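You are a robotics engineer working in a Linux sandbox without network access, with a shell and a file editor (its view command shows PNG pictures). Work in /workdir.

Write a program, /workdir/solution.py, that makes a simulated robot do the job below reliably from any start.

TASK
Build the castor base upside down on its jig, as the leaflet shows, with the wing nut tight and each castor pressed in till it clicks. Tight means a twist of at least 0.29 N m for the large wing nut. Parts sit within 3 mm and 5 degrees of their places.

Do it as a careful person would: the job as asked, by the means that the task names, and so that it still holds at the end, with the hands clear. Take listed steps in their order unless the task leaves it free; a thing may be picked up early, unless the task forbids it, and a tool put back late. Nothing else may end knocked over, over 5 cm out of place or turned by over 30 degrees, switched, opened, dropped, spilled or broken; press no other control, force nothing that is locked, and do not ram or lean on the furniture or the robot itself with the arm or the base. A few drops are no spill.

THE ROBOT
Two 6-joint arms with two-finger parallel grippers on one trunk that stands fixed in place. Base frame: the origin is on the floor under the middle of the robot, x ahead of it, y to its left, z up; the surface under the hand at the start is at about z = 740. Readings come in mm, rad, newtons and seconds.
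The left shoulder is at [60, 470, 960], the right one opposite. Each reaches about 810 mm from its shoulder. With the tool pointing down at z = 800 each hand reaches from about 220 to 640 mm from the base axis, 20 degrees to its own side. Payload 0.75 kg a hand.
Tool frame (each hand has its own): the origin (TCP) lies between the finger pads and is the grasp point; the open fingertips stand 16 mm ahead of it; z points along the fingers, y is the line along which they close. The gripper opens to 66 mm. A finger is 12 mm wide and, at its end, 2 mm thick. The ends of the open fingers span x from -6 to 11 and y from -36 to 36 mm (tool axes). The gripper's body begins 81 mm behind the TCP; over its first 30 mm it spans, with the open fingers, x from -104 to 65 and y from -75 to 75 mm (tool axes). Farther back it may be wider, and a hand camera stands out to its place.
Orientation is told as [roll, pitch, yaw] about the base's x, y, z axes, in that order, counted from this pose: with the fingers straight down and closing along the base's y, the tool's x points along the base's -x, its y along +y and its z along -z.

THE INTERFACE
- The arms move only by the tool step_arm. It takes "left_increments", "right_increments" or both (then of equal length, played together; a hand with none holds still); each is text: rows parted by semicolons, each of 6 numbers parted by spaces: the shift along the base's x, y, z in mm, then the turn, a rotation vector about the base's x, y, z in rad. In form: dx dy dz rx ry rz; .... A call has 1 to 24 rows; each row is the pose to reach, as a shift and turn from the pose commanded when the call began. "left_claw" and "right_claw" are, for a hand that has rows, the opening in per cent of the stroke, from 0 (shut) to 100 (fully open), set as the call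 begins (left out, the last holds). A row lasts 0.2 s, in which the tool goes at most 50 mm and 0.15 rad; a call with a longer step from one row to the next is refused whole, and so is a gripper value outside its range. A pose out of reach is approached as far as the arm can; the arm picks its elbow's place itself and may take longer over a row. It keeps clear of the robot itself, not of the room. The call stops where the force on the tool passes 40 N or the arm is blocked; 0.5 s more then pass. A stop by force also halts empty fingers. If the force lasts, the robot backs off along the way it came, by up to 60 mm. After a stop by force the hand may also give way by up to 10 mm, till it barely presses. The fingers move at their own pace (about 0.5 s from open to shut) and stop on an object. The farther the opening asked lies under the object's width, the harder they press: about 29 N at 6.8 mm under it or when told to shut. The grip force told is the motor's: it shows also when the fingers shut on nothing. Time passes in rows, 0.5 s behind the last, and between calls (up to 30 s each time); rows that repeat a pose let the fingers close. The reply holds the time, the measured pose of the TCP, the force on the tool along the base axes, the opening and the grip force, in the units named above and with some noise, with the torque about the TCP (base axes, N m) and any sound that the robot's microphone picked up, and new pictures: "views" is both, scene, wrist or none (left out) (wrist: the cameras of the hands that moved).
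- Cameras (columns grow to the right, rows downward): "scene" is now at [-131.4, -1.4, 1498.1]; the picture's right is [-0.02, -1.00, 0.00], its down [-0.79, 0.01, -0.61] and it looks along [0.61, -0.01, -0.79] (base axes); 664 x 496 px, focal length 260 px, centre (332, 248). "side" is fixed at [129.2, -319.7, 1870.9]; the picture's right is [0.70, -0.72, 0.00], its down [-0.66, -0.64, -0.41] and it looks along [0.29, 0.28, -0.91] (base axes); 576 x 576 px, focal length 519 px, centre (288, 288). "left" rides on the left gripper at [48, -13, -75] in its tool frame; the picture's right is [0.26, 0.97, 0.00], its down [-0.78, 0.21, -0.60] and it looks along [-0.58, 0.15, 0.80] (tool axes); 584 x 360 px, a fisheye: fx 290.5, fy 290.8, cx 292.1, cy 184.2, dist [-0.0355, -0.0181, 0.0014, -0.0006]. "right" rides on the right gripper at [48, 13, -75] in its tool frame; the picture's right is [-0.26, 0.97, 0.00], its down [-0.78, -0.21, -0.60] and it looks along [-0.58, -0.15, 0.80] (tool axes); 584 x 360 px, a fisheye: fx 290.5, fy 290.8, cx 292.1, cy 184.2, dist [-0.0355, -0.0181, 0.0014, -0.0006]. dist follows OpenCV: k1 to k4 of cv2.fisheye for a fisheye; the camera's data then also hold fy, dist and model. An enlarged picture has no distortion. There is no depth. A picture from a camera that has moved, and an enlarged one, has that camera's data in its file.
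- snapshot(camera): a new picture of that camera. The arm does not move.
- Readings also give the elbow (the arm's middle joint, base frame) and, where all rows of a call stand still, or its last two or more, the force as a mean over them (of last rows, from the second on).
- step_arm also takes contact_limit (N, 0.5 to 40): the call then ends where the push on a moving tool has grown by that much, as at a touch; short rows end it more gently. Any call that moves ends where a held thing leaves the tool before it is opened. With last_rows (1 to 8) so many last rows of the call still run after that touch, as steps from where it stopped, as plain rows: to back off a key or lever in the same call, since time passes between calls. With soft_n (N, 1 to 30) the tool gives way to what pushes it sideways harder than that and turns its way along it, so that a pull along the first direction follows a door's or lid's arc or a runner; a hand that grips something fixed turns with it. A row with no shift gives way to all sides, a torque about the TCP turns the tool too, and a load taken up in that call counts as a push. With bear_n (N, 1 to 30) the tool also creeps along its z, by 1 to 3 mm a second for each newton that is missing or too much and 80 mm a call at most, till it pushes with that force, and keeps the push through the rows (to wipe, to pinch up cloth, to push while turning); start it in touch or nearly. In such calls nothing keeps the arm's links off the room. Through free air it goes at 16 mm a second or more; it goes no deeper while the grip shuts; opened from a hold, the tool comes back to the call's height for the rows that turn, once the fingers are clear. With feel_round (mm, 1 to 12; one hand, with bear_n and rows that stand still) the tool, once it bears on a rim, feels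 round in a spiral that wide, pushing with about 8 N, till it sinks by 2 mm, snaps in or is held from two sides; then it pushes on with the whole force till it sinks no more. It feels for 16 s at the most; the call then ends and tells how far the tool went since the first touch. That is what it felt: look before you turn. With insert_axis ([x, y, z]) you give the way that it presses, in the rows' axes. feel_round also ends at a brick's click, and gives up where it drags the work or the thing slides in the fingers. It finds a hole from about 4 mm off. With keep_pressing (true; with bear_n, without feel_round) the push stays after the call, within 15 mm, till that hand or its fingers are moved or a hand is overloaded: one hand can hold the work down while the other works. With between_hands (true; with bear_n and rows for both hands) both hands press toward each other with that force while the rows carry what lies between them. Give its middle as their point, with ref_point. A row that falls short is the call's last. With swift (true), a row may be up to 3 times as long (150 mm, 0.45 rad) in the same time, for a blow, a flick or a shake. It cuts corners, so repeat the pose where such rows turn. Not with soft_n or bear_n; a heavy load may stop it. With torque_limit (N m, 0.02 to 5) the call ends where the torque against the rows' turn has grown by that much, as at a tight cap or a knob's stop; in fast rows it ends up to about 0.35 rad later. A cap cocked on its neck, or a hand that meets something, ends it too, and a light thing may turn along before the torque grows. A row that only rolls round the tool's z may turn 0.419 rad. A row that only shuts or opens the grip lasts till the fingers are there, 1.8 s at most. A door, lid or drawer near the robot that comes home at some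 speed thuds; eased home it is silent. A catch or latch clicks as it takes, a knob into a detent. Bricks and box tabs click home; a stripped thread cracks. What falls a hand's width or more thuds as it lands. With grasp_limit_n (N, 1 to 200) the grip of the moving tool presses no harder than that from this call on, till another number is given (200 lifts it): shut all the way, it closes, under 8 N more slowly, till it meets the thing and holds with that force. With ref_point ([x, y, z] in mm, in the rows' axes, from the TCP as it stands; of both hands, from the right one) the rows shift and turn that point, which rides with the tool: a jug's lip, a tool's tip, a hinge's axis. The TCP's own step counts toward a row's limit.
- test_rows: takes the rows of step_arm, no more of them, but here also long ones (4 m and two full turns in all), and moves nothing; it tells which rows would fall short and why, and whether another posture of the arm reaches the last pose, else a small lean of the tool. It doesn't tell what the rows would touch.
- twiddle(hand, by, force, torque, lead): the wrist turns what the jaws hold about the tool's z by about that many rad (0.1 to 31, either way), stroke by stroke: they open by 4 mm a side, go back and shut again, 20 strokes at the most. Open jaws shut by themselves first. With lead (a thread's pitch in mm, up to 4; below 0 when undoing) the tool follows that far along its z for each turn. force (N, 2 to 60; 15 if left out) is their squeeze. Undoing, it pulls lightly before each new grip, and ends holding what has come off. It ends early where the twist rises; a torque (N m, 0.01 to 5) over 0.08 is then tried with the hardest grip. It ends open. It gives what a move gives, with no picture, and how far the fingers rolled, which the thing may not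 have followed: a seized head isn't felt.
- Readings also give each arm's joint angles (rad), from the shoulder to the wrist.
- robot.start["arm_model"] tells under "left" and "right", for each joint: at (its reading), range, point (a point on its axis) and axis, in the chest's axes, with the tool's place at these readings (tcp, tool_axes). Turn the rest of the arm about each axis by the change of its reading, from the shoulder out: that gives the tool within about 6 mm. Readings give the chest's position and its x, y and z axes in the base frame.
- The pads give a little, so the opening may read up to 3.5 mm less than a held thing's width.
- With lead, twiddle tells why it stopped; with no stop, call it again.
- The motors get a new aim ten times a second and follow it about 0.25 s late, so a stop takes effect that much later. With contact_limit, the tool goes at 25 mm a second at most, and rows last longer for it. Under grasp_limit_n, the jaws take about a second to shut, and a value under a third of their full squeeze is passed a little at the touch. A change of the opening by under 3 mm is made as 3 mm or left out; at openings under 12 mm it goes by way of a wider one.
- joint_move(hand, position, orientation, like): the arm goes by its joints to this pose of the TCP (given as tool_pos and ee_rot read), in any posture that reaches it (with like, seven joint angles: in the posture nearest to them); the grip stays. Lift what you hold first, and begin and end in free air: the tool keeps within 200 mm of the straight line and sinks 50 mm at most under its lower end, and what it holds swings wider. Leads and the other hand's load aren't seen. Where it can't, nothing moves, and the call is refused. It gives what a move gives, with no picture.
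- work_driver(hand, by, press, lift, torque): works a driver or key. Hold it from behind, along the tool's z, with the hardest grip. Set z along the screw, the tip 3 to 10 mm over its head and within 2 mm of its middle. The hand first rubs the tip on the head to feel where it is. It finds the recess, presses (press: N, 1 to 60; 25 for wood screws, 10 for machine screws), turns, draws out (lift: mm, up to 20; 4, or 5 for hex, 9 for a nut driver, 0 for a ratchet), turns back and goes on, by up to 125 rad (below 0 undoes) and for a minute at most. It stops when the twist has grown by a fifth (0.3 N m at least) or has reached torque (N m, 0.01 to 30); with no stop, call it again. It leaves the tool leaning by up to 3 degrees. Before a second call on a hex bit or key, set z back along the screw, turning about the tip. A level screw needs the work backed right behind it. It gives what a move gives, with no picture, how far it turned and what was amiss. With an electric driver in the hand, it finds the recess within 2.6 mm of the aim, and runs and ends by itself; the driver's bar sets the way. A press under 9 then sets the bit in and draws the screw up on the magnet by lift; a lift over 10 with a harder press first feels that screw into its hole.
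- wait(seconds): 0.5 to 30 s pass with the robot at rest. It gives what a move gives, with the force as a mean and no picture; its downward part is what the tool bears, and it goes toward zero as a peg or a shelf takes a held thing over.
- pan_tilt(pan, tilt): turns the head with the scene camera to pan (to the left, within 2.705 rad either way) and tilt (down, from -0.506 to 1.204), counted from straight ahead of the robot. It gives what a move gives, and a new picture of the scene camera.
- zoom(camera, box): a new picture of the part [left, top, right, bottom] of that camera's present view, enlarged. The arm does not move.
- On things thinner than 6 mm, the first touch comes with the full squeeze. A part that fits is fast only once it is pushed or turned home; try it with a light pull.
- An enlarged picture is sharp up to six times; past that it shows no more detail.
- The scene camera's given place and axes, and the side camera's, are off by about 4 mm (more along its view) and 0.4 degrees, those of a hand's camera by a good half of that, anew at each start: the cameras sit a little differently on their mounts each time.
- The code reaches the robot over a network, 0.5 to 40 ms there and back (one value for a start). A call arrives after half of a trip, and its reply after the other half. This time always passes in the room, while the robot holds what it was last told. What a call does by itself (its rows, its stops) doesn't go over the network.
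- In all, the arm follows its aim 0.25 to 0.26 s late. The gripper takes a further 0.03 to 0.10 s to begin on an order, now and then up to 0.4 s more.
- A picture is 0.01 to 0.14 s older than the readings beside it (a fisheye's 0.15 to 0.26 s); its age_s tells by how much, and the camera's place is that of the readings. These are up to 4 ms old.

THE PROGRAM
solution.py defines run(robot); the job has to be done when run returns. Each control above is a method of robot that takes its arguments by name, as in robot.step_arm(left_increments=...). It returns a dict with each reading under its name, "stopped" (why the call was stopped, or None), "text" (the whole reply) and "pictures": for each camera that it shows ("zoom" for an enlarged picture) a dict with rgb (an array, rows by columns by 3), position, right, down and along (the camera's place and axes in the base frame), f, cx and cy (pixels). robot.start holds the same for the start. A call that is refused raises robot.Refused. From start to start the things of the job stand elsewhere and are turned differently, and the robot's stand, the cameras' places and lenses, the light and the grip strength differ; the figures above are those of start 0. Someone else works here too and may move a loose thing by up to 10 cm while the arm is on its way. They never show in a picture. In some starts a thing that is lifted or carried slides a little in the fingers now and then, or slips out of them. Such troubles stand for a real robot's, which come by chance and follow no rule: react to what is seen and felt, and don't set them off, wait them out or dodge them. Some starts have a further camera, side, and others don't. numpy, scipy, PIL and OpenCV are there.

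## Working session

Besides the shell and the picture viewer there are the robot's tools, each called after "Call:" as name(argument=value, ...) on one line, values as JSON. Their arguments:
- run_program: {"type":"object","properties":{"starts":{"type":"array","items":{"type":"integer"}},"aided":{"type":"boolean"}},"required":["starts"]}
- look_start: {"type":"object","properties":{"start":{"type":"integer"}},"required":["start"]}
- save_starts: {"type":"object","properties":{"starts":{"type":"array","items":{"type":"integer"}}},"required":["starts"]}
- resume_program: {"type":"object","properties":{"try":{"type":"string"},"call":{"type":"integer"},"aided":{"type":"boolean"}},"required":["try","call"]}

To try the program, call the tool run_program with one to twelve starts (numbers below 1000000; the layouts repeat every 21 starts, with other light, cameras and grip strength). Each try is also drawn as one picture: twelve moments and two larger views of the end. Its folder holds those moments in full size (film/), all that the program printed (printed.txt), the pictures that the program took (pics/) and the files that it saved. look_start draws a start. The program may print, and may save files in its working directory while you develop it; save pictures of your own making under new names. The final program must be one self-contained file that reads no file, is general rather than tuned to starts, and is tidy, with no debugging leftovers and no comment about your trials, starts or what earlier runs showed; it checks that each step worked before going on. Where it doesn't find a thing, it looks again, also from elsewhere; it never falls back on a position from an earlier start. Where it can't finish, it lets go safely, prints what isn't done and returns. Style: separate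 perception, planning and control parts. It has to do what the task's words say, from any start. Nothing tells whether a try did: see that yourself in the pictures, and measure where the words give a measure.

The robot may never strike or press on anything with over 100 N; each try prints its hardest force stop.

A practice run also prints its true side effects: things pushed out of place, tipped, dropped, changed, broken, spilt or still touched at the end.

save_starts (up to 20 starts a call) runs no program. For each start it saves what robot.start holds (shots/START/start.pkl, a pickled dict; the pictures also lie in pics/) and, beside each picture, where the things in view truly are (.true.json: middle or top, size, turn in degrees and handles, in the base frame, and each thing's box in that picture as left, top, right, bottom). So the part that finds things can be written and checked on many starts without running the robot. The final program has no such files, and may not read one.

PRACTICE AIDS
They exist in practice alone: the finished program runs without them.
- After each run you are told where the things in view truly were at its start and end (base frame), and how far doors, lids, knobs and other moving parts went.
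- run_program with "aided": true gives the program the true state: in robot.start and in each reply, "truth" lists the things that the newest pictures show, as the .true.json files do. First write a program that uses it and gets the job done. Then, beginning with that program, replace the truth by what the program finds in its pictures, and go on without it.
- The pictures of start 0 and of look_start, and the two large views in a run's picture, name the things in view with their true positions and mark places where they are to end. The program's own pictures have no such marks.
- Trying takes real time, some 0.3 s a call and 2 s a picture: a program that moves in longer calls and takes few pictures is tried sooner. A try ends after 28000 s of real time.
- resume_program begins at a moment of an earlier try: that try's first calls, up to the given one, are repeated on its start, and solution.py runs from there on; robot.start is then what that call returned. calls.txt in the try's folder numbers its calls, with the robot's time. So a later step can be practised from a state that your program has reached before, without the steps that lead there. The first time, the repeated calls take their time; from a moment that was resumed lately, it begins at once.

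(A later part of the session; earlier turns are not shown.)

```bash
cd /workdir && cat src/41_work.py
```

```text
def field(point, half):
    """The corners of a cube round a point, for a picture to take in."""
    return point + half * np.array(list(itertools.product((-1, 1), repeat=3)))


class Worker:
    """The skills: moving about, looking, taking, putting down, seating and turning the hub."""

    def __init__(self, rig, scene):
        self.rig, self.scene = rig, scene
        self.observer, self.planner = Observer(scene), Planner(scene, rig.arms)

    def route(self, arm, pose, opening=None):
        """The joint angles on a free way to a pose, or to one very near it; or None."""
        q, points = arm.chain.nearest(pose), arm.points(arm.opening if opening is None else opening)
        miss = difference(pose, arm.chain.forward(q))
        if norm(miss[:3]) > 8 or norm(miss[3:]) > 10 * DEG:
            return None
        return Space(self.scene).route(arm.chain, arm.q, q, points, arm.mass)

    def travel(self, arm, pose, opening=None, rest=0):
        """Takes a hand through free air to a pose, and keeps it still there for some rows."""
        q = arm.chain.nearest(pose)
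        resync = norm(difference(pose, arm.pose)[:3]) > 150 and arm.chain.allows(q, 0.04)
        for _ in range(2):
            route = self.route(arm, pose, opening)
            if route is None:
                raise Trouble(f"the {arm.side} arm has no free way to where it is needed")
            arm.follow(route, opening, 0 if resync else rest)
            if abs(arm.q - q).max() < 0.12:
                break
        else:
            raise Trouble(f"the {arm.side} arm does not get to where it is needed")
        if resync:
            with contextlib.suppress(Trouble):
                arm.sync(q)
            arm.send([arm.aim] * rest)

    def park(self, but=None):
        for arm in self.rig.arms:
            pose = park_pose(arm.chain)
            if arm is not but and norm(difference(pose, arm.pose)[:3]) > 50:
                self.travel(arm, pose)

    def look_from(self, arm, tool, opening=None):
        """Brings a hand to where its camera has a good view of what it would grip at a tool pose."""
        pose = Space(self.scene).above(look_pose(tool), arm.points(opening or arm.opening), 6)
        self.travel(arm, pose, opening, rest=2)

    def picture_of(self, arm, body):
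        return arm.picture(apply(body.pose, body.shape.corners(22)))

    def calibrate(self):
        """Looks at the hub from some sides with each hand, to learn how the arms truly stand."""
        hub, calibration = self.scene.hub, Calibration(self.rig.arms, self.scene.hub)
        for arm in self.rig.arms:
            found = 0
            for view in ((0, 55, 240), (40, 45, 230), (0, 58, 240, 69), (-40, 45, 230), (0, 58, 240, -69),
                         (20, 38, 270), (-20, 38, 270), (0, 45, 300)):
                pose = view_pose(arm, self.scene.centre + 50 * EZ, *view)
                if found < 5 and arm.chain.allows(arm.chain.solve(pose), 0.05):
                    self.travel(arm, pose, arm.STROKE, rest=2)
                    picture = arm.picture()
                    if mount := find_mount(picture, arm.mount, arm.fingers()):
                        calibration.add(arm, mount, False)
                    if find_camera(picture, hub, 0.05 if found else 0.2):
                        calibration.add(arm, picture.camera, True)
                        calibration.solve()
                        found += 1
            self.park()
            if found < 3:
                raise Trouble(f"the {arm.side} hand's camera does not find the hub")

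    def survey(self):
        """Looks over the work top with the head, and from close by at fitted parts that it misses."""
        self.park()
        view, gone = self.rig.head_view(), []
        for shape, slot in self.observer.overview(view):
            seat = (self.scene.hub.pose @ seat_pose(shape, slot))[:3, 3]
            arm = self.approach(seat)
            if arm and not self.observer.confirm(arm.picture(field(seat, 70)), shape, slot):
                gone.append(self.scene.fitted.pop((shape, slot)))
        if gone:
            self.observer.overview(view)

    def approach(self, point):
        """Brings a hand to where its camera has a wide view of a point; gives the arm, or None."""
        arm = min(self.rig.arms, key=lambda arm: norm(point - arm.chain.shoulder))
        space = Space(self.scene)
        for view in itertools.product((0, 35, -35), (70, 58, 82, 46), (260, 320)):
            pose = view_pose(arm, point, *view)
            if arm.chain.allows(arm.chain.solve(pose), 0.05) and space.clearance(pose, arm.points()) > space.GAP:
                self.park(but=arm)
                self.travel(arm, pose, arm.STROKE, rest=2)
                return arm
        return None

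    def inspect(self, point, shape):
        """Looks for loose parts of a kind round a point, with the camera of the nearer hand."""
        if arm := self.approach(point):
            self.observer.close_view(arm.picture(), shape)

    def sight(self, move):
        """Looks closely at a move's part; gives the number of the grip to take it with, and the picture."""
        arm, body, grips = move.arm, move.body, GRIPS[move.body.shape]
        grip = self.planner.grip_for(move, 0.15)
        self.park(but=arm)
        for _ in range(3):
            self.look_from(arm, body.pose @ grips.poses[grip], grips.openings[grip])
            view = self.picture_of(arm, body)
            if not self.observer.refine(view, body):
                self.scene.forget(body)
                self.inspect(body.centre, body.shape)
                raise Mislaid(body)
            grip = self.planner.grip_for(move, 1.0)
            if grip is None:
                raise Replan
            if abs(arm.chain.solve(look_pose(body.pose @ grips.poses[grip])) - arm.q).max() < 0.6:
                break
        return grip, view

    def reach(self, arm, tool, opening):
        """Brings the open fingers down round what they are to grip."""
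        over = Space(self.scene).above(tool, hand_points(arm.chain, opening))
        self.travel(arm, over, opening)
        arm.settle(over, 1.5, 5.0, 1.5 * DEG, tries=2)
        arm.line(tool, pace=10)
        if difference(tool, arm.pose)[2] < -7:
            raise Trouble("the fingers met something on their way down")
        arm.settle(tool, 0.9, 1.1, 1.5 * DEG, tries=3)

    def grasp(self, arm, body, grip):
        grips = GRIPS[body.shape]
        tool, opening = body.pose @ grips.poses[grip], grips.openings[grip]
        if apply(tool, hand_points(arm.chain, opening))[:, 2].min() < TABLE + 1:
            tool = raised(tool, -1.2)       # a flat part is taken with the fingertips on the work top
        self.reach(arm, tool, opening)
        arm.grip(0)
        if not -4 < arm.opening - grips.widths[grip] < 3:
            raise Trouble(f"the fingers did not close on the {body.shape.name} as planned")
        held = inverse(arm.pose) @ body.pose
        held = shift(0, -(held @ grips.poses[grip])[1, 3], 0) @ held
        self.scene.loose.remove(body)
        arm.load = Load(body.shape, arm.pose, held, grips.widths[grip], opening, grips.swivels[grip])

    def lift(self, arm):
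        start = arm.pose
        for _ in range(2):
            if difference(arm.pose, start)[2] < 14:
                arm.trace([raised(arm.pose, height) for height in (4, 9, 18, 32)])
        self.check_grip(arm)

    def check_grip(self, arm):
        if arm.opening < arm.load.width - 8:
            raise Trouble(f"the {arm.load.shape.name} has slipped out of the fingers")

    def look_at_load(self, arm, around=np.zeros((0, 3))):
        """Fits the held part anew; gives the picture, which takes in some more points, and the part's body."""
        self.check_grip(arm)
        load = arm.load
        cloud = apply(load.held, load.shape.cloud)
        view = arm.picture(np.r_[around, apply(arm.pose, cloud[np.linalg.norm(cloud, axis=1) < 65]),
                                 field(apply(arm.pose, PAD), 22)])
        body = self.observer.find_load(view, arm.pose, load)
        return view, body or Body(arm.pose @ load.held, shape=load.shape)

    def release(self, arm, expected):
        """Lets go and looks where the part has come to rest; gives the picture and the part's body."""
        tool, body = arm.pose, Body(expected, shape=arm.load.shape)
        self.scene.loose.append(body)
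        arm.unload()
        self.look_from(arm, tool)
        view = self.picture_of(arm, body)
        if not self.observer.find_released(view, body):
            self.scene.loose.remove(body)
            raise Mislaid(body)
        return view, body

    def put_down(self, arm, staging=None):
        """Puts the held part on a free place of the work top."""
        load = arm.load
        staging = staging or self.planner.staging(Body(load.tool @ load.held, shape=load.shape))
        for _ in range(3):
            places, held = staging.best(Space(self.scene), arm, load), load.held
            place = next((place for place in places if self.route(arm, raised(place, 25) @ inverse(held)) is not None), None)
            if place is None:
                break
            self.travel(arm, raised(place, 25) @ inverse(held), rest=2)
            self.look_at_load(arm)
            if norm(difference(load.held, held)[3:]) < 8 * DEG:
                self.set_down(arm, place)
                return
        self.put_back(arm)
        raise Trouble(f"no place was found for the {load.shape.name}")

    def set_down(self, arm, place):
        tool = place @ inverse(arm.load.held)
        arm.line(raised(tool, 6), pace=10)
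        arm.settle(raised(tool, 5), 3.0, 1.5, 1.0 * DEG, tries=2)
        arm.line(raised(tool, -2.5), pace=3, free=False)
        self.release(arm, place)

    def seat(self, arm):
        """Puts the held part into an empty seat, or down again if it is not held so that it can go in."""
        load = arm.load
        for _ in range(3):
            choice, held = self.planner.seat_for(arm, load), load.held
            if choice is None:
                self.put_down(arm)
                return
            insertion = Insertion(self, arm, *choice)
            insertion.sight()
            if norm(difference(load.held, held)[3:]) < 4 * DEG:
                break
        insertion.enter()
        self.finish(insertion)

    def finish(self, insertion):
        """Takes a part the rest of the way into its seat, lets go and checks that it sits."""
        arm = insertion.arm
        if insertion.shape is not CASTOR:
            arm.line(insertion.tool(insertion.fitting.end), pace=6, free=False)
        elif insertion.press():
            self.leave_clicked(arm, Body(insertion.seat, shape=CASTOR), insertion.slot)
            return
        view, body = self.release(arm, insertion.seat)
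        slot = self.observer.seated_slot(view, body)
        if slot is None:
            raise Replan
        self.scene.adopt(body, slot)

    def leave_clicked(self, arm, castor, slot):
        """Lets go of a castor that has clicked. It counts as fitted at once, so that it is not pulled at again."""
        tool = arm.pose
        self.scene.adopt(castor, slot)
        arm.unload()
        self.look_from(arm, tool)
        if not self.observer.confirm(self.picture_of(arm, castor), CASTOR, slot):
            raise Trouble("a castor is not to be seen in its seat")

    def carry_out(self, move):
        """Takes a loose part to its seat or to a staging place.

        One that sits already is left there; a castor that stands in its bush is pressed home.
        """
        arm, body = move.arm, move.body
        grip, view = self.sight(move)
        if body.shape is self.scene.next_shape() and body.shape is not CASTOR:
            slot = self.observer.seated_slot(view, body)
            if slot is not None:
                self.scene.adopt(body, slot)
                return
        self.planner.tried.append(body.pose @ GRIPS[body.shape].poses[grip])
        self.grasp(arm, body, grip)
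        slot = self.scene.slot_near(body)
        if body.shape is CASTOR and slot is not None and lean(body.pose) < 8 * DEG and not move.staging:
            insertion = Insertion(self, arm, slot, self.scene.seat_like(body, slot))
            insertion.look()
            self.finish(insertion)
        else:
            self.lift(arm)
            if move.staging:
                self.put_down(arm, move.staging)
            else:
                self.seat(arm)
        self.planner.tried.pop()

    def turn_hub(self, angle):
        """Turns the hub by as much of an angle as one push on a leg can."""
        push = self.planner.push(angle)
        if push is None:
            raise Trouble("no leg is within reach to turn the hub by")
        arm, scene = push.arm, self.scene
        riders = {body: inverse(scene.hub.pose) @ body.pose for body in scene.riders()}
        self.park(but=arm)
        self.travel(arm, Space(scene).above(push.start, hand_points(arm.chain, 0)), 0)
        arm.line(push.start, pace=12)
        arm.settle(push.start, 2.0, 2.0, 2 * DEG, tries=1)
        arm.line(push.path[0], pace=6)
        arm.trace(push.path[1:], rest=1, free=False)
        for count in range(4):
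            lack = wrap(heading(apply(push.path[-1], TIP) - scene.centre) - heading(apply(arm.pose, TIP) - scene.centre))
            if lack * np.sign(angle) < 1.5 * DEG or count == 3:
                break
            arm.catch_up(push.path[-1])
        scene.turn_hub(push.angle - lack)
        for body, pose in riders.items():
            body.pose = scene.hub.pose @ pose
        arm.line(arm.pose @ inverse(push.path[0]) @ blend(push.path[0], push.start, 0.6), pace=6)
        self.travel(arm, Space(scene).above(look_pose(arm.pose), arm.points(50), 6))
        arm.grip(50)
        self.look_at_leg(arm, push.slot)

    def look_at_leg(self, arm, slot):
        leg = Body(self.scene.hub.pose @ seat_pose(LEG, slot), shape=LEG)
        pose = self.observer.find_leg(self.picture_of(arm, leg), leg.pose, slot)
        if pose is None:
            raise Trouble("a fitted leg is not where it should be")
        return pose

    def tighten(self):
        """Holds a leg with one hand and runs the nut down with the other till it is tight."""
        fork = self.planner.fork()
        brace = fork and self.planner.brace(fork)
        if not brace:
            raise Trouble("the nut and a leg are not both within reach")
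        helper, slot, grip = brace
        self.park(but=helper)
        self.look_from(helper, self.scene.hub.pose @ seat_pose(LEG, slot) @ grip, 60)
        self.reach(helper, self.look_at_leg(helper, slot) @ grip, 60)
        helper.grip(0)
        if abs(helper.opening - 33) > 5:
            raise Trouble("the fingers did not close on a leg's end")
        helper.line(raised(helper.pose, -2), free=False)
        self.travel(fork.arm, fork.pose(STUD_TOP + 32), Arm.STROKE, rest=2)
        Spanner(self, fork).run()
        self.park(but=helper)
        helper.grip(60)

    def recover(self):
        """Frees the hands after a step that went wrong, and puts down what they still carry."""
        for arm in sorted(self.rig.arms, key=lambda arm: norm(arm.pose[:2, 3] - self.scene.centre[:2])):
            if arm.load and arm.opening < arm.load.width - 8:
                arm.load = None
            if not arm.load and 5 < arm.opening < 55:
                arm.relax()
                arm.grip(arm.opening + 10)
            if way_up := Space(self.scene).climb(arm.chain, arm.q, arm.points(), arm.mass)[1:]:
                arm.follow(way_up, free=False)
            if not arm.synced:
                arm.sync()
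        for arm in self.rig.arms:
            if arm.load:
                self.put_down(arm)

    def put_back(self, arm):
        """Lowers what a hand holds till it bears on something: where it was taken, if there is a way there."""
        with contextlib.suppress(Trouble):
            self.travel(arm, Space(self.scene).above(arm.load.tool, arm.points()))
        load, start = arm.load, arm.pose
        height = apply(start @ load.held, load.shape.cloud)[:, 2].min() - TABLE
        with contextlib.suppress(Trouble):
            for drop in np.arange(8, height + 12, 8):
                arm.line(raised(start, -drop), pace=4, free=False)
                if difference(arm.pose, start)[2] > 7 - drop:
                    break
        self.planner.hints.append(apply(arm.pose @ load.held, load.shape.middle))
        arm.unload()


class Insertion:
    """Bringing a held part into a seat, by what the hand's camera sees of both."""

    OFFSETS = np.array([(0, 0, 0), (0, 0, 0), (1, 0, 0), (-0.5, 0.9, 0), (-0.5, -0.9, 0)])     # of the tries

    def __init__(self, worker, arm, slot, seat):
        self.worker, self.arm, self.slot, self.shape = worker, arm, slot, arm.load.shape
        self.fitting = FITTINGS[self.shape]
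        self.support = worker.scene.hub.pose @ support_pose(self.shape, slot)
        self.local, self.offset = inverse(self.support) @ seat, np.zeros(3)

    @property
    def seat(self):
        return self.support @ self.local

    @property
    def tip(self):
        """The part's leading end, in the tool's frame."""
        return apply(self.arm.load.held, self.fitting.tip)

    @property
    def miss(self):
        """Where the leading end is, from where it is when the part sits."""
        return apply(self.arm.pose, self.tip) - apply(self.seat, self.fitting.tip) - self.offset

    @property
    def entered(self):
        entry, bite = self.fitting.entry, self.fitting.bite
        return self.miss[2] < entry - bite and norm(self.miss[:2]) < max(2 * bite, 3)

    def tool(self, height):
        return shift(self.offset + height * EZ) @ self.seat @ inverse(self.arm.load.held)

    @property
    def mouth(self):
        return apply(self.seat, self.fitting.tip) + self.fitting.entry * EZ

    def look(self, doubt=3.0):
        """Fits the part and its seat anew; tells whether both were seen."""
        on_leg = self.fitting.support is LEG
        around = field(self.mouth, 32) if on_leg else field(self.worker.scene.centre + 55 * EZ, 45)
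        view, body = self.worker.look_at_load(self.arm, np.r_[around, field(self.mouth, 20)])
        support = self.worker.observer.find_support(view, self.shape, self.slot, self.support, [body], doubt)
        if support is not None:
            self.support = support
        return support is not None and body.support > 0

    def sight(self):
        """Finds the seat from over it, or from behind or beside that if it does not show well there."""
        arm, space, over = self.arm, Space(self.worker.scene), self.tool(self.fitting.entry + 14)
        back = unit((over @ arm.mount)[:3, 2] * [-1, -1, 0])
        steps = [back * distance for distance in (35, 70, 105)]
        steps += [np.cross(EZ, back) * side + EZ * rise for rise in (0, 20) for side in (50, -50)]
        poses = [over] + [space.above(shift(step) @ over, arm.points(), 5) for step in steps]
        poses = [pose for pose in poses if arm.chain.allows(arm.chain.solve(pose), -0.02)]
        for pose in sorted(poses, key=self.outlook, reverse=True)[:3]:
            self.worker.travel(arm, pose, rest=2)
            if self.look():
                return
        raise Trouble(f"the {self.shape.name} and its seat are not both to be seen")

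    def outlook(self, tool):
        """How well the camera sees the seat from a tool pose. A leg must not hide the hub's slots."""
        arm, rims = self.arm, apply(self.worker.scene.hub.pose, SLOT_RIMS)
        merit = min(arm.margin(tool, self.mouth), 35)
        if self.shape is LEG:
            covers = [(LEG, tool @ arm.load.held), *((finger.shape, tool @ finger.pose) for finger in arm.fingers())]
            merit += min((~hidden((tool @ arm.mount)[:3, 3], rims, covers)).sum(), 80)
        return merit

    def align(self):
        """Brings the leading end just over the mouth."""
        height, play = self.fitting.entry + 3.5, self.fitting.play
        if norm(self.miss[:2]) > 25:
            self.worker.travel(self.arm, self.tool(height + 10))
        self.arm.line(self.tool(height + 1), pace=8)
        for _ in range(3):
            self.arm.settle(self.tool(height), 0.75 * play, 1.8, 0.7 * DEG, tries=4, point=self.tip)
            self.arm.send([self.arm.aim])
            self.look(doubt=1.0)
            if norm(self.miss[:2]) < play and norm(difference(self.tool(height), self.arm.pose)[3:]) < 1.3 * DEG:
                return

    def enter(self):
        """Gets the leading end into the mouth. Where it lands on the rim it is slid in, or offered anew."""
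        entry, play, drift = self.fitting.entry, self.fitting.play, np.zeros(3)
        depth = entry - self.fitting.bite - (6 if self.fitting.firm else 3.5)
        for offset in self.OFFSETS:
            self.offset = self.support[:3, :3] @ self.fitting.lead + offset * play - drift
            self.align()
            self.arm.line(self.tool(depth), pace=4, rest=1, free=False)
            self.offset = np.zeros(3)
            seen = self.look()
            drift = np.clip(drift + self.miss * [0.5, 0.5, 0], -2.5 * play, 2.5 * play)
            for _ in range(2 if self.fitting.firm else 0):
                if seen and not self.entered and norm(self.miss[:2]) < 5:
                    self.slide(depth)
                    seen = self.look()
            if self.entered:
                return
            self.arm.line(raised(self.arm.pose, entry + 6 - self.miss[2]), pace=6)
            if not seen or self.shape is LEG:       # which may have turned the hub
                self.sight()
        raise Trouble(f"the {self.shape.name} does not go into its seat")

    def slide(self, depth):
        """Sweeps the leading end over the mouth; the farther sideways, since the arm is softest that way."""
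        miss, tool = self.miss * [1, 1, 0], self.tool(depth)
        sideways = unit(np.cross(EZ, self.mouth - self.arm.chain.shoulder))
        sweep = -unit(miss + 2 * sideways * (miss @ sideways)) * (norm(miss) + 3.5)
        self.arm.trace([shift(sweep * share) @ tool for share in (0.4, 0.7, 1, 1, 0.3, -0.4, 0)], rest=1, free=False)

    def press(self):
        """Presses the part down, harder and harder; tells whether it clicked."""
        rig = self.worker.rig
        snaps = rig.snaps
        with contextlib.suppress(Stopped):
            self.arm.line(self.tool(2), pace=4, free=False)
            for force in (10, 16, 21, 25):
                if rig.snaps == snaps:
                    self.arm.press(self.tool(0.5), self.tip, force)
        return rig.snaps > snaps


class Spanner:
    """Running the wing nut down by half turns, with the fingers astride it."""

    TIGHT_LAG = 5.5 * DEG       # of the roll joint: some 0.7 N m, well over what is asked
    ASTRIDE, END = 26.0, 2.95

    def __init__(self, worker, fork):
        self.worker, self.scene, self.fork, self.arm = worker, worker.scene, fork, fork.arm
        self.posture = fork.arm.q

    def run(self):
        height = self.measure()
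        for count in range(24):
            self.lower(self.fork.pose(max(HUB_TOP + DISC_TOP + WASHER_TOP + height + 4, 87)), first=not count)
            firm = self.stroke(slowly=height < 0.9)
            height = self.measure()
            if firm and height < 0.5:
                self.scene.tight = True
                return
        raise Trouble("the wing nut does not come down")

    def measure(self):
        """The nut's height over the washer."""
        height = self.worker.observer.find_nut(self.arm.picture(field(self.scene.centre + 78 * EZ, 45)))
        if height is None:
            raise Trouble("the wing nut is not to be seen on the stud")
        return height

    def lower(self, pose, first):
        """Keeps the hand at a pose. Once it has rolled, its joints have shaken free of their friction."""
        miss = apply(pose, PAD) - apply(self.arm.pose, PAD)
        if first or norm(miss) > 12:
            self.arm.line(pose, pace=8)
            self.arm.settle(pose, 1.0, 1.5, 1.0 * DEG, point=PAD)
        elif norm(miss) > 1.5:
            self.arm.catch_up(pose)

    def stroke(self, slowly):
        """Turns the nut by up to half a turn; tells whether it came up tight."""
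        arm, firm, self.posture = self.arm, False, self.arm.q
        self.roll(self.fork.roll_for(self.scene.hub.pose @ self.scene.fitted[NUT, 0]))
        for count in range(60):
            lag = np.subtract(*arm.rolled)
            step = (0.25 if lag < 2 * DEG else 0.12) if slowly else math.inf
            self.roll(min(arm.rolled[0] + step, self.END), *(() if count else (self.ASTRIDE, 3)))
            firm = np.subtract(*arm.rolled) > self.TIGHT_LAG
            if firm or arm.rolled[0] > self.END - 0.01:
                break
        self.roll(arm.rolled[1] - 0.2, arm.STROKE)
        self.roll(0, arm.STROKE, 1)
        return firm

    def roll(self, angle, opening=None, pause=0):
        """Rolls the hand. The robot stops where a wing slips off a finger, which does no harm."""
        try:
            self.arm.roll(angle, opening, pause)
        except Stopped:
            self.arm.sync(np.r_[self.posture[:5], self.arm.q[5]])
```

```bash
cd /workdir && cat src/33_plan.py src/12_fittings.py src/32_grips.py
```

```text
@dataclasses.dataclass
class Move:
    """Taking a loose part: to its seat, or to a staging place if there is one."""

    cost: float
    arm: "Arm"
    body: Body
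    onward: np.ndarray          # for each grip, the cost of going on with it
    staging: "Staging" = None


class Staging:
    """The free places where a part may be put down, and the cost of going on from each."""

    PENALTY = 4.0               # for each time that a part is put down and taken again

    def __init__(self, scene, arms, body, finish):
        """finish has, for each arm, the cost of seating the part with each grip."""
        space, grips = Space(scene, [body]), GRIPS[body.shape]
        self.poses, self.costs = self.places(scene, space, arms, body)
        rates = {arm: grips.rate(space, arm.chain, self.poses) for arm in arms}
        self.onward = {arm: np.full(len(grips.poses), NEVER) for arm in arms}
        self.values = self.costs
        for _ in range(2 if len(self.poses) else 0):
            self.values = self.costs + self.PENALTY + np.min([
                (rates[arm] + grips.costs + np.minimum(finish[arm], self.onward[arm])).min(1)
                for arm in arms], 0)
            self.onward = {arm: (rates[arm] + self.values[:, None]).min(0) for arm in arms}

    @staticmethod
    def places(scene, space, arms, body):
        """Some poses of the part on the bare work top, and what each costs for lack of room."""
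        shape, grid = body.shape, Relief.grid()
        free = Relief.within(scene.top, 25) & (space.relief.height < TABLE + 1)
        room = cv2.distanceTransform(free.astype(np.uint8), cv2.DIST_L2, 5) * Relief.CELL
        spots = []
        for arm in arms:
            reach = np.linalg.norm((grid - arm.chain.shoulder)[..., :2], axis=-1)
            merit = np.minimum(room, shape.radius + 60) - 0.25 * np.maximum(abs(reach - 410) - 70, 0)
            merit[(room < min(shape.radius, 30) + 8) | (reach > 680)] = -np.inf
            for _ in range(4):
                if np.isfinite(merit.max()):
                    spots.append(grid[np.unravel_index(merit.argmax(), merit.shape)])
                    merit[np.linalg.norm(grid - spots[-1], axis=-1) < 70] = -np.inf
        rests = resting(shape, [*STAGING_UPS[shape], body.pose[2, :3]], 18)
        extra = np.where(np.arange(len(rests)) < len(rests) - 18, 0.0, 3.0)
        poses = (shift(np.reshape(spots, (-1, 1, 3))) @ rests).reshape(-1, 4, 4)
        poses[:, :2, 3] -= (poses[:, :3, :3] @ shape.middle)[:, :2]
        least = room[Relief.cells(apply(poses, shape.cloud))].min(1)
        costs = np.tile(extra, len(spots)) + np.maximum(45 - least, 0) / 25
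        return poses[least > 8], costs[least > 8]

    def best(self, space, arm, load):
        """Some places for a part as it is held, the best first."""
        costs = space.rate(arm.chain, self.poses @ inverse(load.held), load.opening, load.width, arm.mass)
        costs += np.minimum(self.values, self.costs + 30)
        return [self.poses[k] for k in costs.argsort()[:8] if costs[k] < NEVER]


STAGING_UPS = {LEG: [EZ], DISC: [EZ], WASHER: [EZ], NUT: [EZ], BUSH: [EZ, (1, 0, 0.2)], CASTOR: [EY, -EY]}


class Planner:
    """Chooses the part, the arm, the grip and the seat, and how to turn the hub for them."""

    STEP = 6 * DEG              # of the hub's turns

    def __init__(self, scene, arms):
        self.scene, self.arms = scene, arms
        self.sectors = {}
        self.tried = []         # the tool's pose at each grip that has not led to its end
        self.hints = []         # where parts were last seen that have gone from there

    def seats(self, shape):
        """The slot and the pose of each way in which a part may go into an empty seat."""
        spins = FITTINGS[shape].spins
        pairs = list(itertools.product(self.scene.empty(shape), turn(EZ, np.arange(spins) * 2 * math.pi / spins)))
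        return ([slot for slot, _ in pairs],
                np.array([self.scene.hub.pose @ seat_pose(shape, slot) @ spin for slot, spin in pairs]))

    def seating_costs(self, space, arm, shape, seats):
        """The cost of each seat (rows) with each grip."""
        grips, poses = GRIPS[shape], raised(seats, max(FITTINGS[shape].end, 0))
        return grips.seating + grips.rate(space, arm.chain, poses, np.isfinite(grips.seating))

    def seat_for(self, arm, load):
        """The best slot and pose for a part as it is held, or None."""
        space, (slots, seats) = Space(self.scene), self.seats(load.shape)
        tools = raised(seats, max(FITTINGS[load.shape].end, 0)) @ inverse(load.held)
        costs = space.rate(arm.chain, tools, load.opening, load.width, arm.mass)
        costs[np.isin(slots, [self.scene.slot_near(body) for body in self.scene.riders()])] = NEVER
        costs += 0.05 * abs(arm.chain.solve(tools) - arm.q).max(1)
        return (slots[costs.argmin()], seats[costs.argmin()]) if np.isfinite(costs).any() else None

    def taking_costs(self, body, arms, without=()):
        """For each arm, the cost of each grip on a loose part."""
        space, grips = Space(self.scene, [body, *without]), GRIPS[body.shape]
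        costs, tools = grips.costs.astype(float), body.pose @ grips.poses
        for tool in self.tried:
            relative = inverse(tool) @ tools
            costs += 1.5 * ((np.linalg.norm(relative[:, :3, 3], axis=1) < 12) & (np.trace(relative, 0, 1, 2) > 3.85))
        return {arm: costs + grips.rate(space, arm.chain, body.pose[None])[0] for arm in arms}

    def grip_for(self, move, nearness):
        """The number of the best grip for a move, or None; nearness favours the present posture."""
        arm = move.arm
        costs = self.taking_costs(move.body, [arm])[arm] + move.onward
        looks = arm.chain.solve(look_pose(move.body.pose @ GRIPS[move.body.shape].poses))
        costs += nearness * np.linalg.norm(looks - arm.q, axis=1)
        return costs.argmin() if np.isfinite(costs).any() else None

    def fitting_move(self, bodies):
        """The best next move toward seating one of some loose parts of a kind, or None."""
        shape, space = bodies[0].shape, Space(self.scene)
        seats = self.seats(shape)[1]
        finish = {arm: self.seating_costs(space, arm, shape, seats).min(0) for arm in self.arms}
        taking = {body: self.taking_costs(body, self.arms) for body in bodies if not self.scene.lying_on(body)}
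        moves = [Move((costs[arm] + finish[arm]).min(), arm, body, finish[arm])
                 for body, costs in taking.items() for arm in self.arms]
        for body in sorted(taking, key=lambda body: min(costs.min() for costs in taking[body].values())):
            if not any(move.cost < Staging.PENALTY + 2 or move.staging for move in moves):
                moves += self.staging_moves(body, finish)
        moves = [move for move in moves if move.cost < NEVER]
        return min(moves, key=lambda move: move.cost) if moves else self.freeing_move(bodies)

    def staging(self, body, finish=None):
        return Staging(self.scene, self.arms, body, finish or dict.fromkeys(self.arms, GRIPS[body.shape].seating))

    def staging_moves(self, body, finish=None):
        staging, taking = self.staging(body, finish), self.taking_costs(body, self.arms)
        moves = [Move((taking[arm] + staging.onward[arm]).min(), arm, body, staging.onward[arm], staging)
                 for arm in self.arms]
        return [move for move in moves if move.cost < NEVER]

    def clearing_move(self, body):
        """The best move that puts a part down elsewhere, where it is easy to take again; or None."""
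        moves = [] if self.scene.lying_on(body) else self.staging_moves(body)
        return min(moves, key=lambda move: move.cost) if moves else None

    def freeing_move(self, bodies):
        """A move that takes away what lies on one of some parts or keeps the fingers off it."""
        for body in bodies:
            near = [other for other in self.scene.loose if other is not body
                    and norm(other.centre - body.centre) < other.shape.radius + body.shape.radius + 40]
            gains = {other: min(costs.min() for costs in self.taking_costs(body, self.arms, [other]).values())
                     for other in near}
            for other in self.scene.lying_on(body) or sorted(near, key=gains.get):
                if move := self.clearing_move(other):
                    return move
        return None

    def freeing_turn(self, bodies):
        """One of some parts, and the turn of the hub that takes the legs out of the way to it; or None."""
        scene, options = self.scene, []
        for angle in np.array([18, -18, 36, -36]) * DEG:
            if self.push(angle):
                scene.turn_hub(angle)
                options += [(min(costs.min() for costs in self.taking_costs(body, self.arms).values()) + abs(angle),
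                             body, angle) for body in bodies]
                scene.turn_hub(-angle)
        options = [option for option in options if option[0] < NEVER]
        return min(options, key=lambda option: option[0])[1:] if options else None

    def search_points(self):
        """The places to look at closely for a part that is missing, the likeliest first."""
        yield from self.hints[::-1][:2]
        places = [self.scene.centre + (x, y, 0) for y in range(-520, 521, 173) for x in (-170, 20, 190)]
        inside = Relief.within(self.scene.top, 0) & (self.scene.tall < TABLE + 100)
        last = self.hints[-1] if self.hints else self.scene.centre
        yield from sorted((place for place in places if inside[Relief.cells(place)]), key=lambda place: norm(place - last))

    def sector(self, arm, shape):
        """An arm's strain at a seat, for each STEP of the seat's direction from the hub."""
        if (arm, shape) not in self.sectors:
            grips, fitting = GRIPS[shape], FITTINGS[shape]
            good = grips.seating < 0.5
            spins = turn(EZ, np.arange(0, fitting.spins, 2) * 2 * math.pi / fitting.spins)
            tools = seat_pose(shape, 0) @ spins[:, None] @ grips.poses[good]
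            costs = grips.seating[good] + 1 + tools[..., 2, 2]
            self.sectors[arm, shape] = np.array([
                (costs + arm.chain.strain(arm.chain.solve(shift(self.scene.centre) @ turn(EZ, angle) @ tools))).min()
                for angle in np.arange(0, 2 * math.pi - 0.01, self.STEP)])
        return self.sectors[arm, shape]

    def hub_turn(self, bodies):
        """How far to turn the hub so that empty seats for these parts come within easy reach."""
        shape, scene = bodies[0].shape, self.scene
        if FITTINGS[shape].count == 1 or len(scene.empty(LEG)) == FITTINGS[LEG].count:
            return 0.0
        arm = min(self.arms, key=lambda arm: min(norm(body.centre - arm.chain.shoulder) for body in bodies))
        sector = self.sector(arm, shape)
        turns = np.arange(-30, 31) * self.STEP
        angles = heading(scene.hub.pose[:, 0]) + turns[:, None] + np.array(scene.empty(shape)) * 72 * DEG
        excess = np.interp(angles, np.arange(len(sector)) * self.STEP, np.minimum(sector - sector.min(), 9),
                           period=2 * math.pi)
        if excess[turns == 0].min() < 1.0:
            return 0.0
        merit = (np.clip(1.6 - excess, 0, None) * (excess < 0.8)).sum(1) - 0.25 * abs(turns)
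        merit -= 0.08 * abs(wrap(scene.turned + turns))
        for way in (1, -1):
            push = self.push(way * math.pi)
            merit -= np.where(turns * way > (abs(push.angle) if push else 0), 0.7 if push else NEVER, 0)
        return turns[merit.argmax()]

    def push(self, angle):
        """The fingertip's push on a leg that turns the hub by as much of an angle as it can; or None."""
        scene, way = self.scene, np.sign(angle)
        turns = turn(EZ, np.linspace(0, angle, 2 + int(abs(angle) / self.STEP)))
        pushes = []
        for arm, (shape, slot), radius, tilt, roll in itertools.product(
                self.arms, scene.fitted, (165, 120), (0, 15, 30), (0, math.pi)):
            if shape is LEG:
                axes = rot(EY * tilt * DEG) @ DOWN @ rot(EZ * roll)
                flank = 18.03 - (radius - 59.5) * 0.0406 + 4.5 + (165 - radius) * 0.03
                tool = turn(EZ, slot * 72 * DEG) @ frame(axes, [radius, -way * flank, 36] - axes @ TIP)
                path = scene.hub.pose @ turns @ tool
                start = shift(scene.hub.pose[:3, :3] @ rot(EZ * slot * 72 * DEG) @ EY * -way * 17) @ path[0]
                q = arm.chain.solve(np.r_[[raised(start, 80)], path])
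                jumps = abs(np.diff(q, axis=0)).max(1) > 0.7
                costs = np.maximum.accumulate(np.where(jumps, NEVER, arm.chain.strain(q[1:])))
                count = (costs < 2.5).sum() * arm.chain.allows(q[0])
                if count >= min(4, len(turns)):
                    done = angle * (count - 1) / (len(turns) - 1)
                    pushes.append(Push(costs[count - 1] * 0.1 + (165 - radius) / 200 - abs(done),
                                       arm, slot, done, start, path[:count]))
        space, bare = Space(scene), Space(scene, assembly=False)
        for push in sorted(pushes, key=lambda push: push.cost):
            points = hand_points(push.arm.chain, 0)
            if (space.crowding(push.start[None], points)[0] < 1 and space.crowding(push.path[:1], points[points[:, 2] < -12])[0] < 3
                    and bare.crowding(push.path, points).max() < 3):
                return push
        return None

    def fork(self):
        """The arm and the least tilt with which it reaches the nut at ease."""
        for tilt in np.arange(8, 40) * DEG:
            for arm in self.arms:
                fork = Fork(arm, self.scene.centre, tilt)
                q = arm.chain.solve(np.array([fork.pose(STUD_TOP), fork.pose(STUD_TOP + 40)]))
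                if q[0, 2] > 0.7 and arm.chain.allows(q).all():
                    return fork
        return None

    def brace(self, fork):
        """The other arm, a slot and a grip on its leg's end, well clear of the fork; or None."""
        arm = next(arm for arm in self.arms if arm is not fork.arm)
        swept = apply(fork.pose(STUD_TOP + 10) @ turn(EZ, np.arange(18) * 20 * DEG), hand_points(fork.arm.chain, 66))
        tree, points, options = KDTree(swept.reshape(-1, 3)), hand_points(arm.chain, 60), []
        grips = Grips(fan((SOCKET - 2, 0, 22), spokes((-20, 0, 20)), -EZ, range(-40, 41, 8), 33.9, 26))
        for slot in range(FITTINGS[LEG].count):
            leg = self.scene.hub.pose @ seat_pose(LEG, slot)
            costs = grips.rate(Space(self.scene, assembly=False), arm.chain, leg[None])[0]
            for cost, grip in zip(costs, grips.poses):
                if cost < NEVER and (gap := tree.query(apply(leg @ grip, points))[0].min()) > 20:
                    options.append((cost + max(70 - gap, 0) / 15, slot, grip))
        return (arm, *min(options, key=lambda option: option[0])[1:]) if options else None


@dataclasses.dataclass
class Push:
    """Turning the hub by an angle, with shut fingers on the side of the leg in a slot."""

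    cost: float
    arm: "Arm"
    slot: int
    angle: float
    start: np.ndarray           # the tool's pose a little off the leg
    path: np.ndarray


@dataclasses.dataclass
class Fork:
    """An arm that turns the nut with its fingers astride it, by rolling its tilted hand."""

    arm: "Arm"
    centre: np.ndarray
    tilt: float

    def pose(self, height):
        """The tool's pose, unrolled, with the fingertips about this high over the work top."""
        away = heading(self.centre - self.arm.chain.shoulder)
        axes = rot(EZ * away) @ rot(-EY * self.tilt) @ DOWN
        return frame(axes, self.centre + (height + 5) * EZ - axes[:, 2] * (TIP[2] - 5 / math.cos(self.tilt)))

    def roll_for(self, nut):
        """The roll to start a stroke from: with the fingers square to the wings."""
        rolls = np.arange(-2.9, 0.3, 0.02)
        closing = (self.pose(0) @ turn(EZ, rolls))[:, :3, 1]
        return rolls[abs(closing @ nut[:3, 0]).argmin()]


@dataclasses.dataclass
class Fitting:
    """How a kind of part goes in. Heights are those of the part over its seat."""

    count: int
    seat: np.ndarray            # in the frame of its support
    support: Shape
    entry: float                # where its leading end meets the mouth
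    end: float                  # where the hand takes it before letting go
    play: float                 # how far off the middle its leading end may be at the mouth
    bite: float = 4.0           # how far past the mouth it has to go to count as entered
    firm: bool = True           # whether it stays as it is held when it is pushed over the rim
    tip: tuple = (0, 0, 0)      # the leading end, in the part's frame
    lead: tuple = (0, 0, 0)     # how far off the middle it is offered, to the side where it cannot jam
    spins: int = 24             # in how many turns about its z it may be offered


FITTINGS = {                    # in the leaflet's order
    LEG: Fitting(5, shift(LEG_SEAT, 0, SLOT_FLOOR), HUB, 40, -5, 0.5, tip=(-82, 0, 0), lead=(0.8, 0, 0), spins=1),
    DISC: Fitting(1, shift(0, 0, HUB_TOP), HUB, STUD_TOP - HUB_TOP, -3, 0.7),
    WASHER: Fitting(1, shift(0, 0, HUB_TOP + DISC_TOP), HUB, STUD_TOP - HUB_TOP - DISC_TOP, 7.5, 0.6, 2, False),
    NUT: Fitting(1, shift(0, 0, STUD_TOP - 1.5), HUB, 2, -4, 0.6, bite=-0.5),
    BUSH: Fitting(5, shift(SOCKET, 0, SOCKET_TOP + FLANGE - BUSH_TOP), LEG, BUSH_TOP - FLANGE, 6, 0.8),
    CASTOR: Fitting(5, shift(SOCKET, 0, SOCKET_TOP + FLANGE), LEG, STEM, 0, 0.7, tip=(0, 0, -STEM))}


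def support_pose(shape, slot):
    """The frame, in the hub's, that the seat of a part in one of the five slots is given in."""
    station = turn(EZ, slot * 72 * DEG)
    return station @ FITTINGS[LEG].seat if FITTINGS[shape].support is LEG else station


def seat_pose(shape, slot):
    return support_pose(shape, slot) @ FITTINGS[shape].seat


NEVER = math.inf


def fan(point, closings, approach, tilts, width, room, cost=0.0, seating=lambda axes: NEVER, swivels=False):
    """Grips on a point: closing along each of some lines, coming in at each tilt about that line.

    room is how much wider than the part the fingers open; seating gives, for the tool's axes in
    the part's frame, what it costs more to put the part in with that grip; swivels says that
    the grip is on a castor's wheel, about which its fork can swing.
    """
    for closing, tilt, side in itertools.product(closings, tilts, (1, -1)):
        along = rot(np.asarray(closing) * tilt * DEG) @ approach
        axes = np.c_[np.cross(side * closing, along), side * closing, along]
        yield frame(axes, point - axes @ PAD), width, min(width + room, 66), cost, seating(axes), swivels


def spokes(angles, axis=EZ, first=EY):
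    return [rot(axis * angle * DEG) @ first for angle in angles]


def from_above(extra=0.0, camera_on_top=0.4):
    """A seating cost that favours the hand's camera looking in under the part."""
    return lambda axes: extra + (axes[2, 0] > 0.05) * camera_on_top if axes[2, 2] < -0.6 else NEVER


class Grips:
    """The ways to hold a kind of part of some mass (kg); the other fields have an entry for each grip."""

    def __init__(self, *fans, mass=0.0):
        self.mass = mass
        fields = map(np.array, zip(*itertools.chain(*fans)))
        self.poses, self.widths, self.openings, self.costs, self.seating, self.swivels = fields

    def rate(self, space, chain, poses, among=None):
        """The cost of each grip (columns) on a part at each of some poses (rows)."""
        among = np.ones(len(self.poses), bool) if among is None else among
        costs = np.full((len(poses), len(among)), NEVER)
        tools = (poses[:, None] @ self.poses[among]).reshape(-1, 4, 4)
        jaws = (np.tile(field[among], len(poses)) for field in (self.openings, self.widths))
        costs[:, among] = space.rate(chain, tools, *jaws, self.mass).reshape(len(poses), -1)
        return costs


def leg_grips():
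    def head_in_sight(extra):
        return lambda axes: extra + 1.5 * axes[0, 2] ** 2 if axes[0, 0] > 0 else NEVER
    tilts = range(-35, 36, 7)
    for room, cost in ((22, 0), (12, 0.7)):
        yield fan((-45, 0, 24), [EY], -EZ, tilts, 34.6, room, cost, head_in_sight(0))
        yield fan((-20, 0, 22), [EY], -EZ, tilts, 32.6, room, cost, head_in_sight(0.6))
        yield fan((8, 0, 20), [EY], -EZ, tilts, 30.3, room, cost)
        yield fan((SOCKET, 0, 26), spokes((-30, 0, 30)), -EZ, range(-30, 31, 15), 33.9, room, cost + 1.5)
    for tilt in range(-48, 49, 12):     # the socket's rim, for a leg that lies crosswise and far off
        height = 29 + 4.3 * math.cos(tilt * DEG) + 5.3 * abs(math.sin(tilt * DEG))
        yield fan((SOCKET, 0, height), spokes(range(45, 136, 15)), -EZ, [tilt], 33.9, 16, 3.0)


def castor_grips():
    def stem_in_sight(extra):
        return lambda axes: extra if axes[2, 0] < 0 else NEVER
    for side in (1, -1):
        for tilt, extra in ((28, 1.0), (35, 0), (40, 0.1), (45, 0.4)):      # the fork: firm enough to press
            yield fan(AXLE - 2 * EZ, [EX], side * EY, [-side * tilt], 45.4, 19, 0, stem_in_sight(extra))
        yield fan(AXLE - 2 * EZ, [EX], side * EY, -side * np.arange(-30, 16, 15), 45.4, 19)
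        yield fan(AXLE - side * 15.5 * EY, spokes(range(0, 180, 15), EY, EX), side * EY,
                  range(-60, 61, 15), 40, 16, 0.3, swivels=True)            # a wheel's tread
    yield fan(AXLE, [EY], -EZ, range(0, 360, 15), 42.4, 18, 0.3, swivels=True)      # the wheels' faces


def bush_grips():
    around = spokes(range(0, 180, 15))
    yield fan((0, 0, 23.5), around, -EZ, (-54, -47, -40, *range(-32, 33, 8), 40, 47, 54), 25, 17, 0, from_above())
    yield fan((0, 0, 23.5), around, -EZ, range(-36, 37, 18), 25, 8, 0.7, from_above())
    yield fan((0, 0, 23.5), around, -EZ, (-80, -64, 64, 80), 25, 17, 0.3)
    yield fan((0, 0, 9), around, EZ, (-50, -35, 0, 35, 50), 16, 20, 0.5)


def nut_grips():
    for room, cost in ((20, 0), (10, 0.7)):
        yield fan((0, 0, 9), spokes((-15, 0, 15)), -EZ, range(-40, 41, 8), 23, room, cost, from_above())
        yield fan((0, 0, 9), spokes((-30, 30)), -EZ, range(-24, 25, 8), 23, room, cost + 0.2, from_above())
    yield fan((0, 0, 19), [EX], -EZ, range(0, 360, 12), 49.6, 16, 1.0, from_above(1.0))
    for x in (-19, 19):                 # one wing, where there is no room for more
        yield fan((x, 0, 20), [EY], -EZ, range(-45, 46, 15), 4.7, 10, 2.0)


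def washer_grips():
    around = spokes(range(0, 180, 15))
    yield fan((0, 0, -0.3), around, -EZ, range(-32, 33, 8), 30, 18, 0, from_above())
    for tilt in range(-32, 33, 8):      # for a washer that lies flat: with the fingertips just clear
        height = 4.3 * math.cos(tilt * DEG) + 5.3 * abs(math.sin(tilt * DEG)) + 0.3
        yield fan((0, 0, height), around, -EZ, [tilt], 30, 18, 3.5, from_above())


def disc_grips():
    for step, tilts in ((15, range(-42, 43, 6)), (5, (-54, -51, -48, 48, 51, 54))):
        yield fan((0, 0, 12), spokes(range(0, 180, step)), -EZ, tilts, 40, 18, 0, from_above(camera_on_top=3))


GRIPS = {
    LEG: Grips(*leg_grips(), mass=0.25), DISC: Grips(*disc_grips(), mass=0.4), WASHER: Grips(*washer_grips()),
    NUT: Grips(*nut_grips()), BUSH: Grips(*bush_grips()), CASTOR: Grips(*castor_grips(), mass=0.06)}
```

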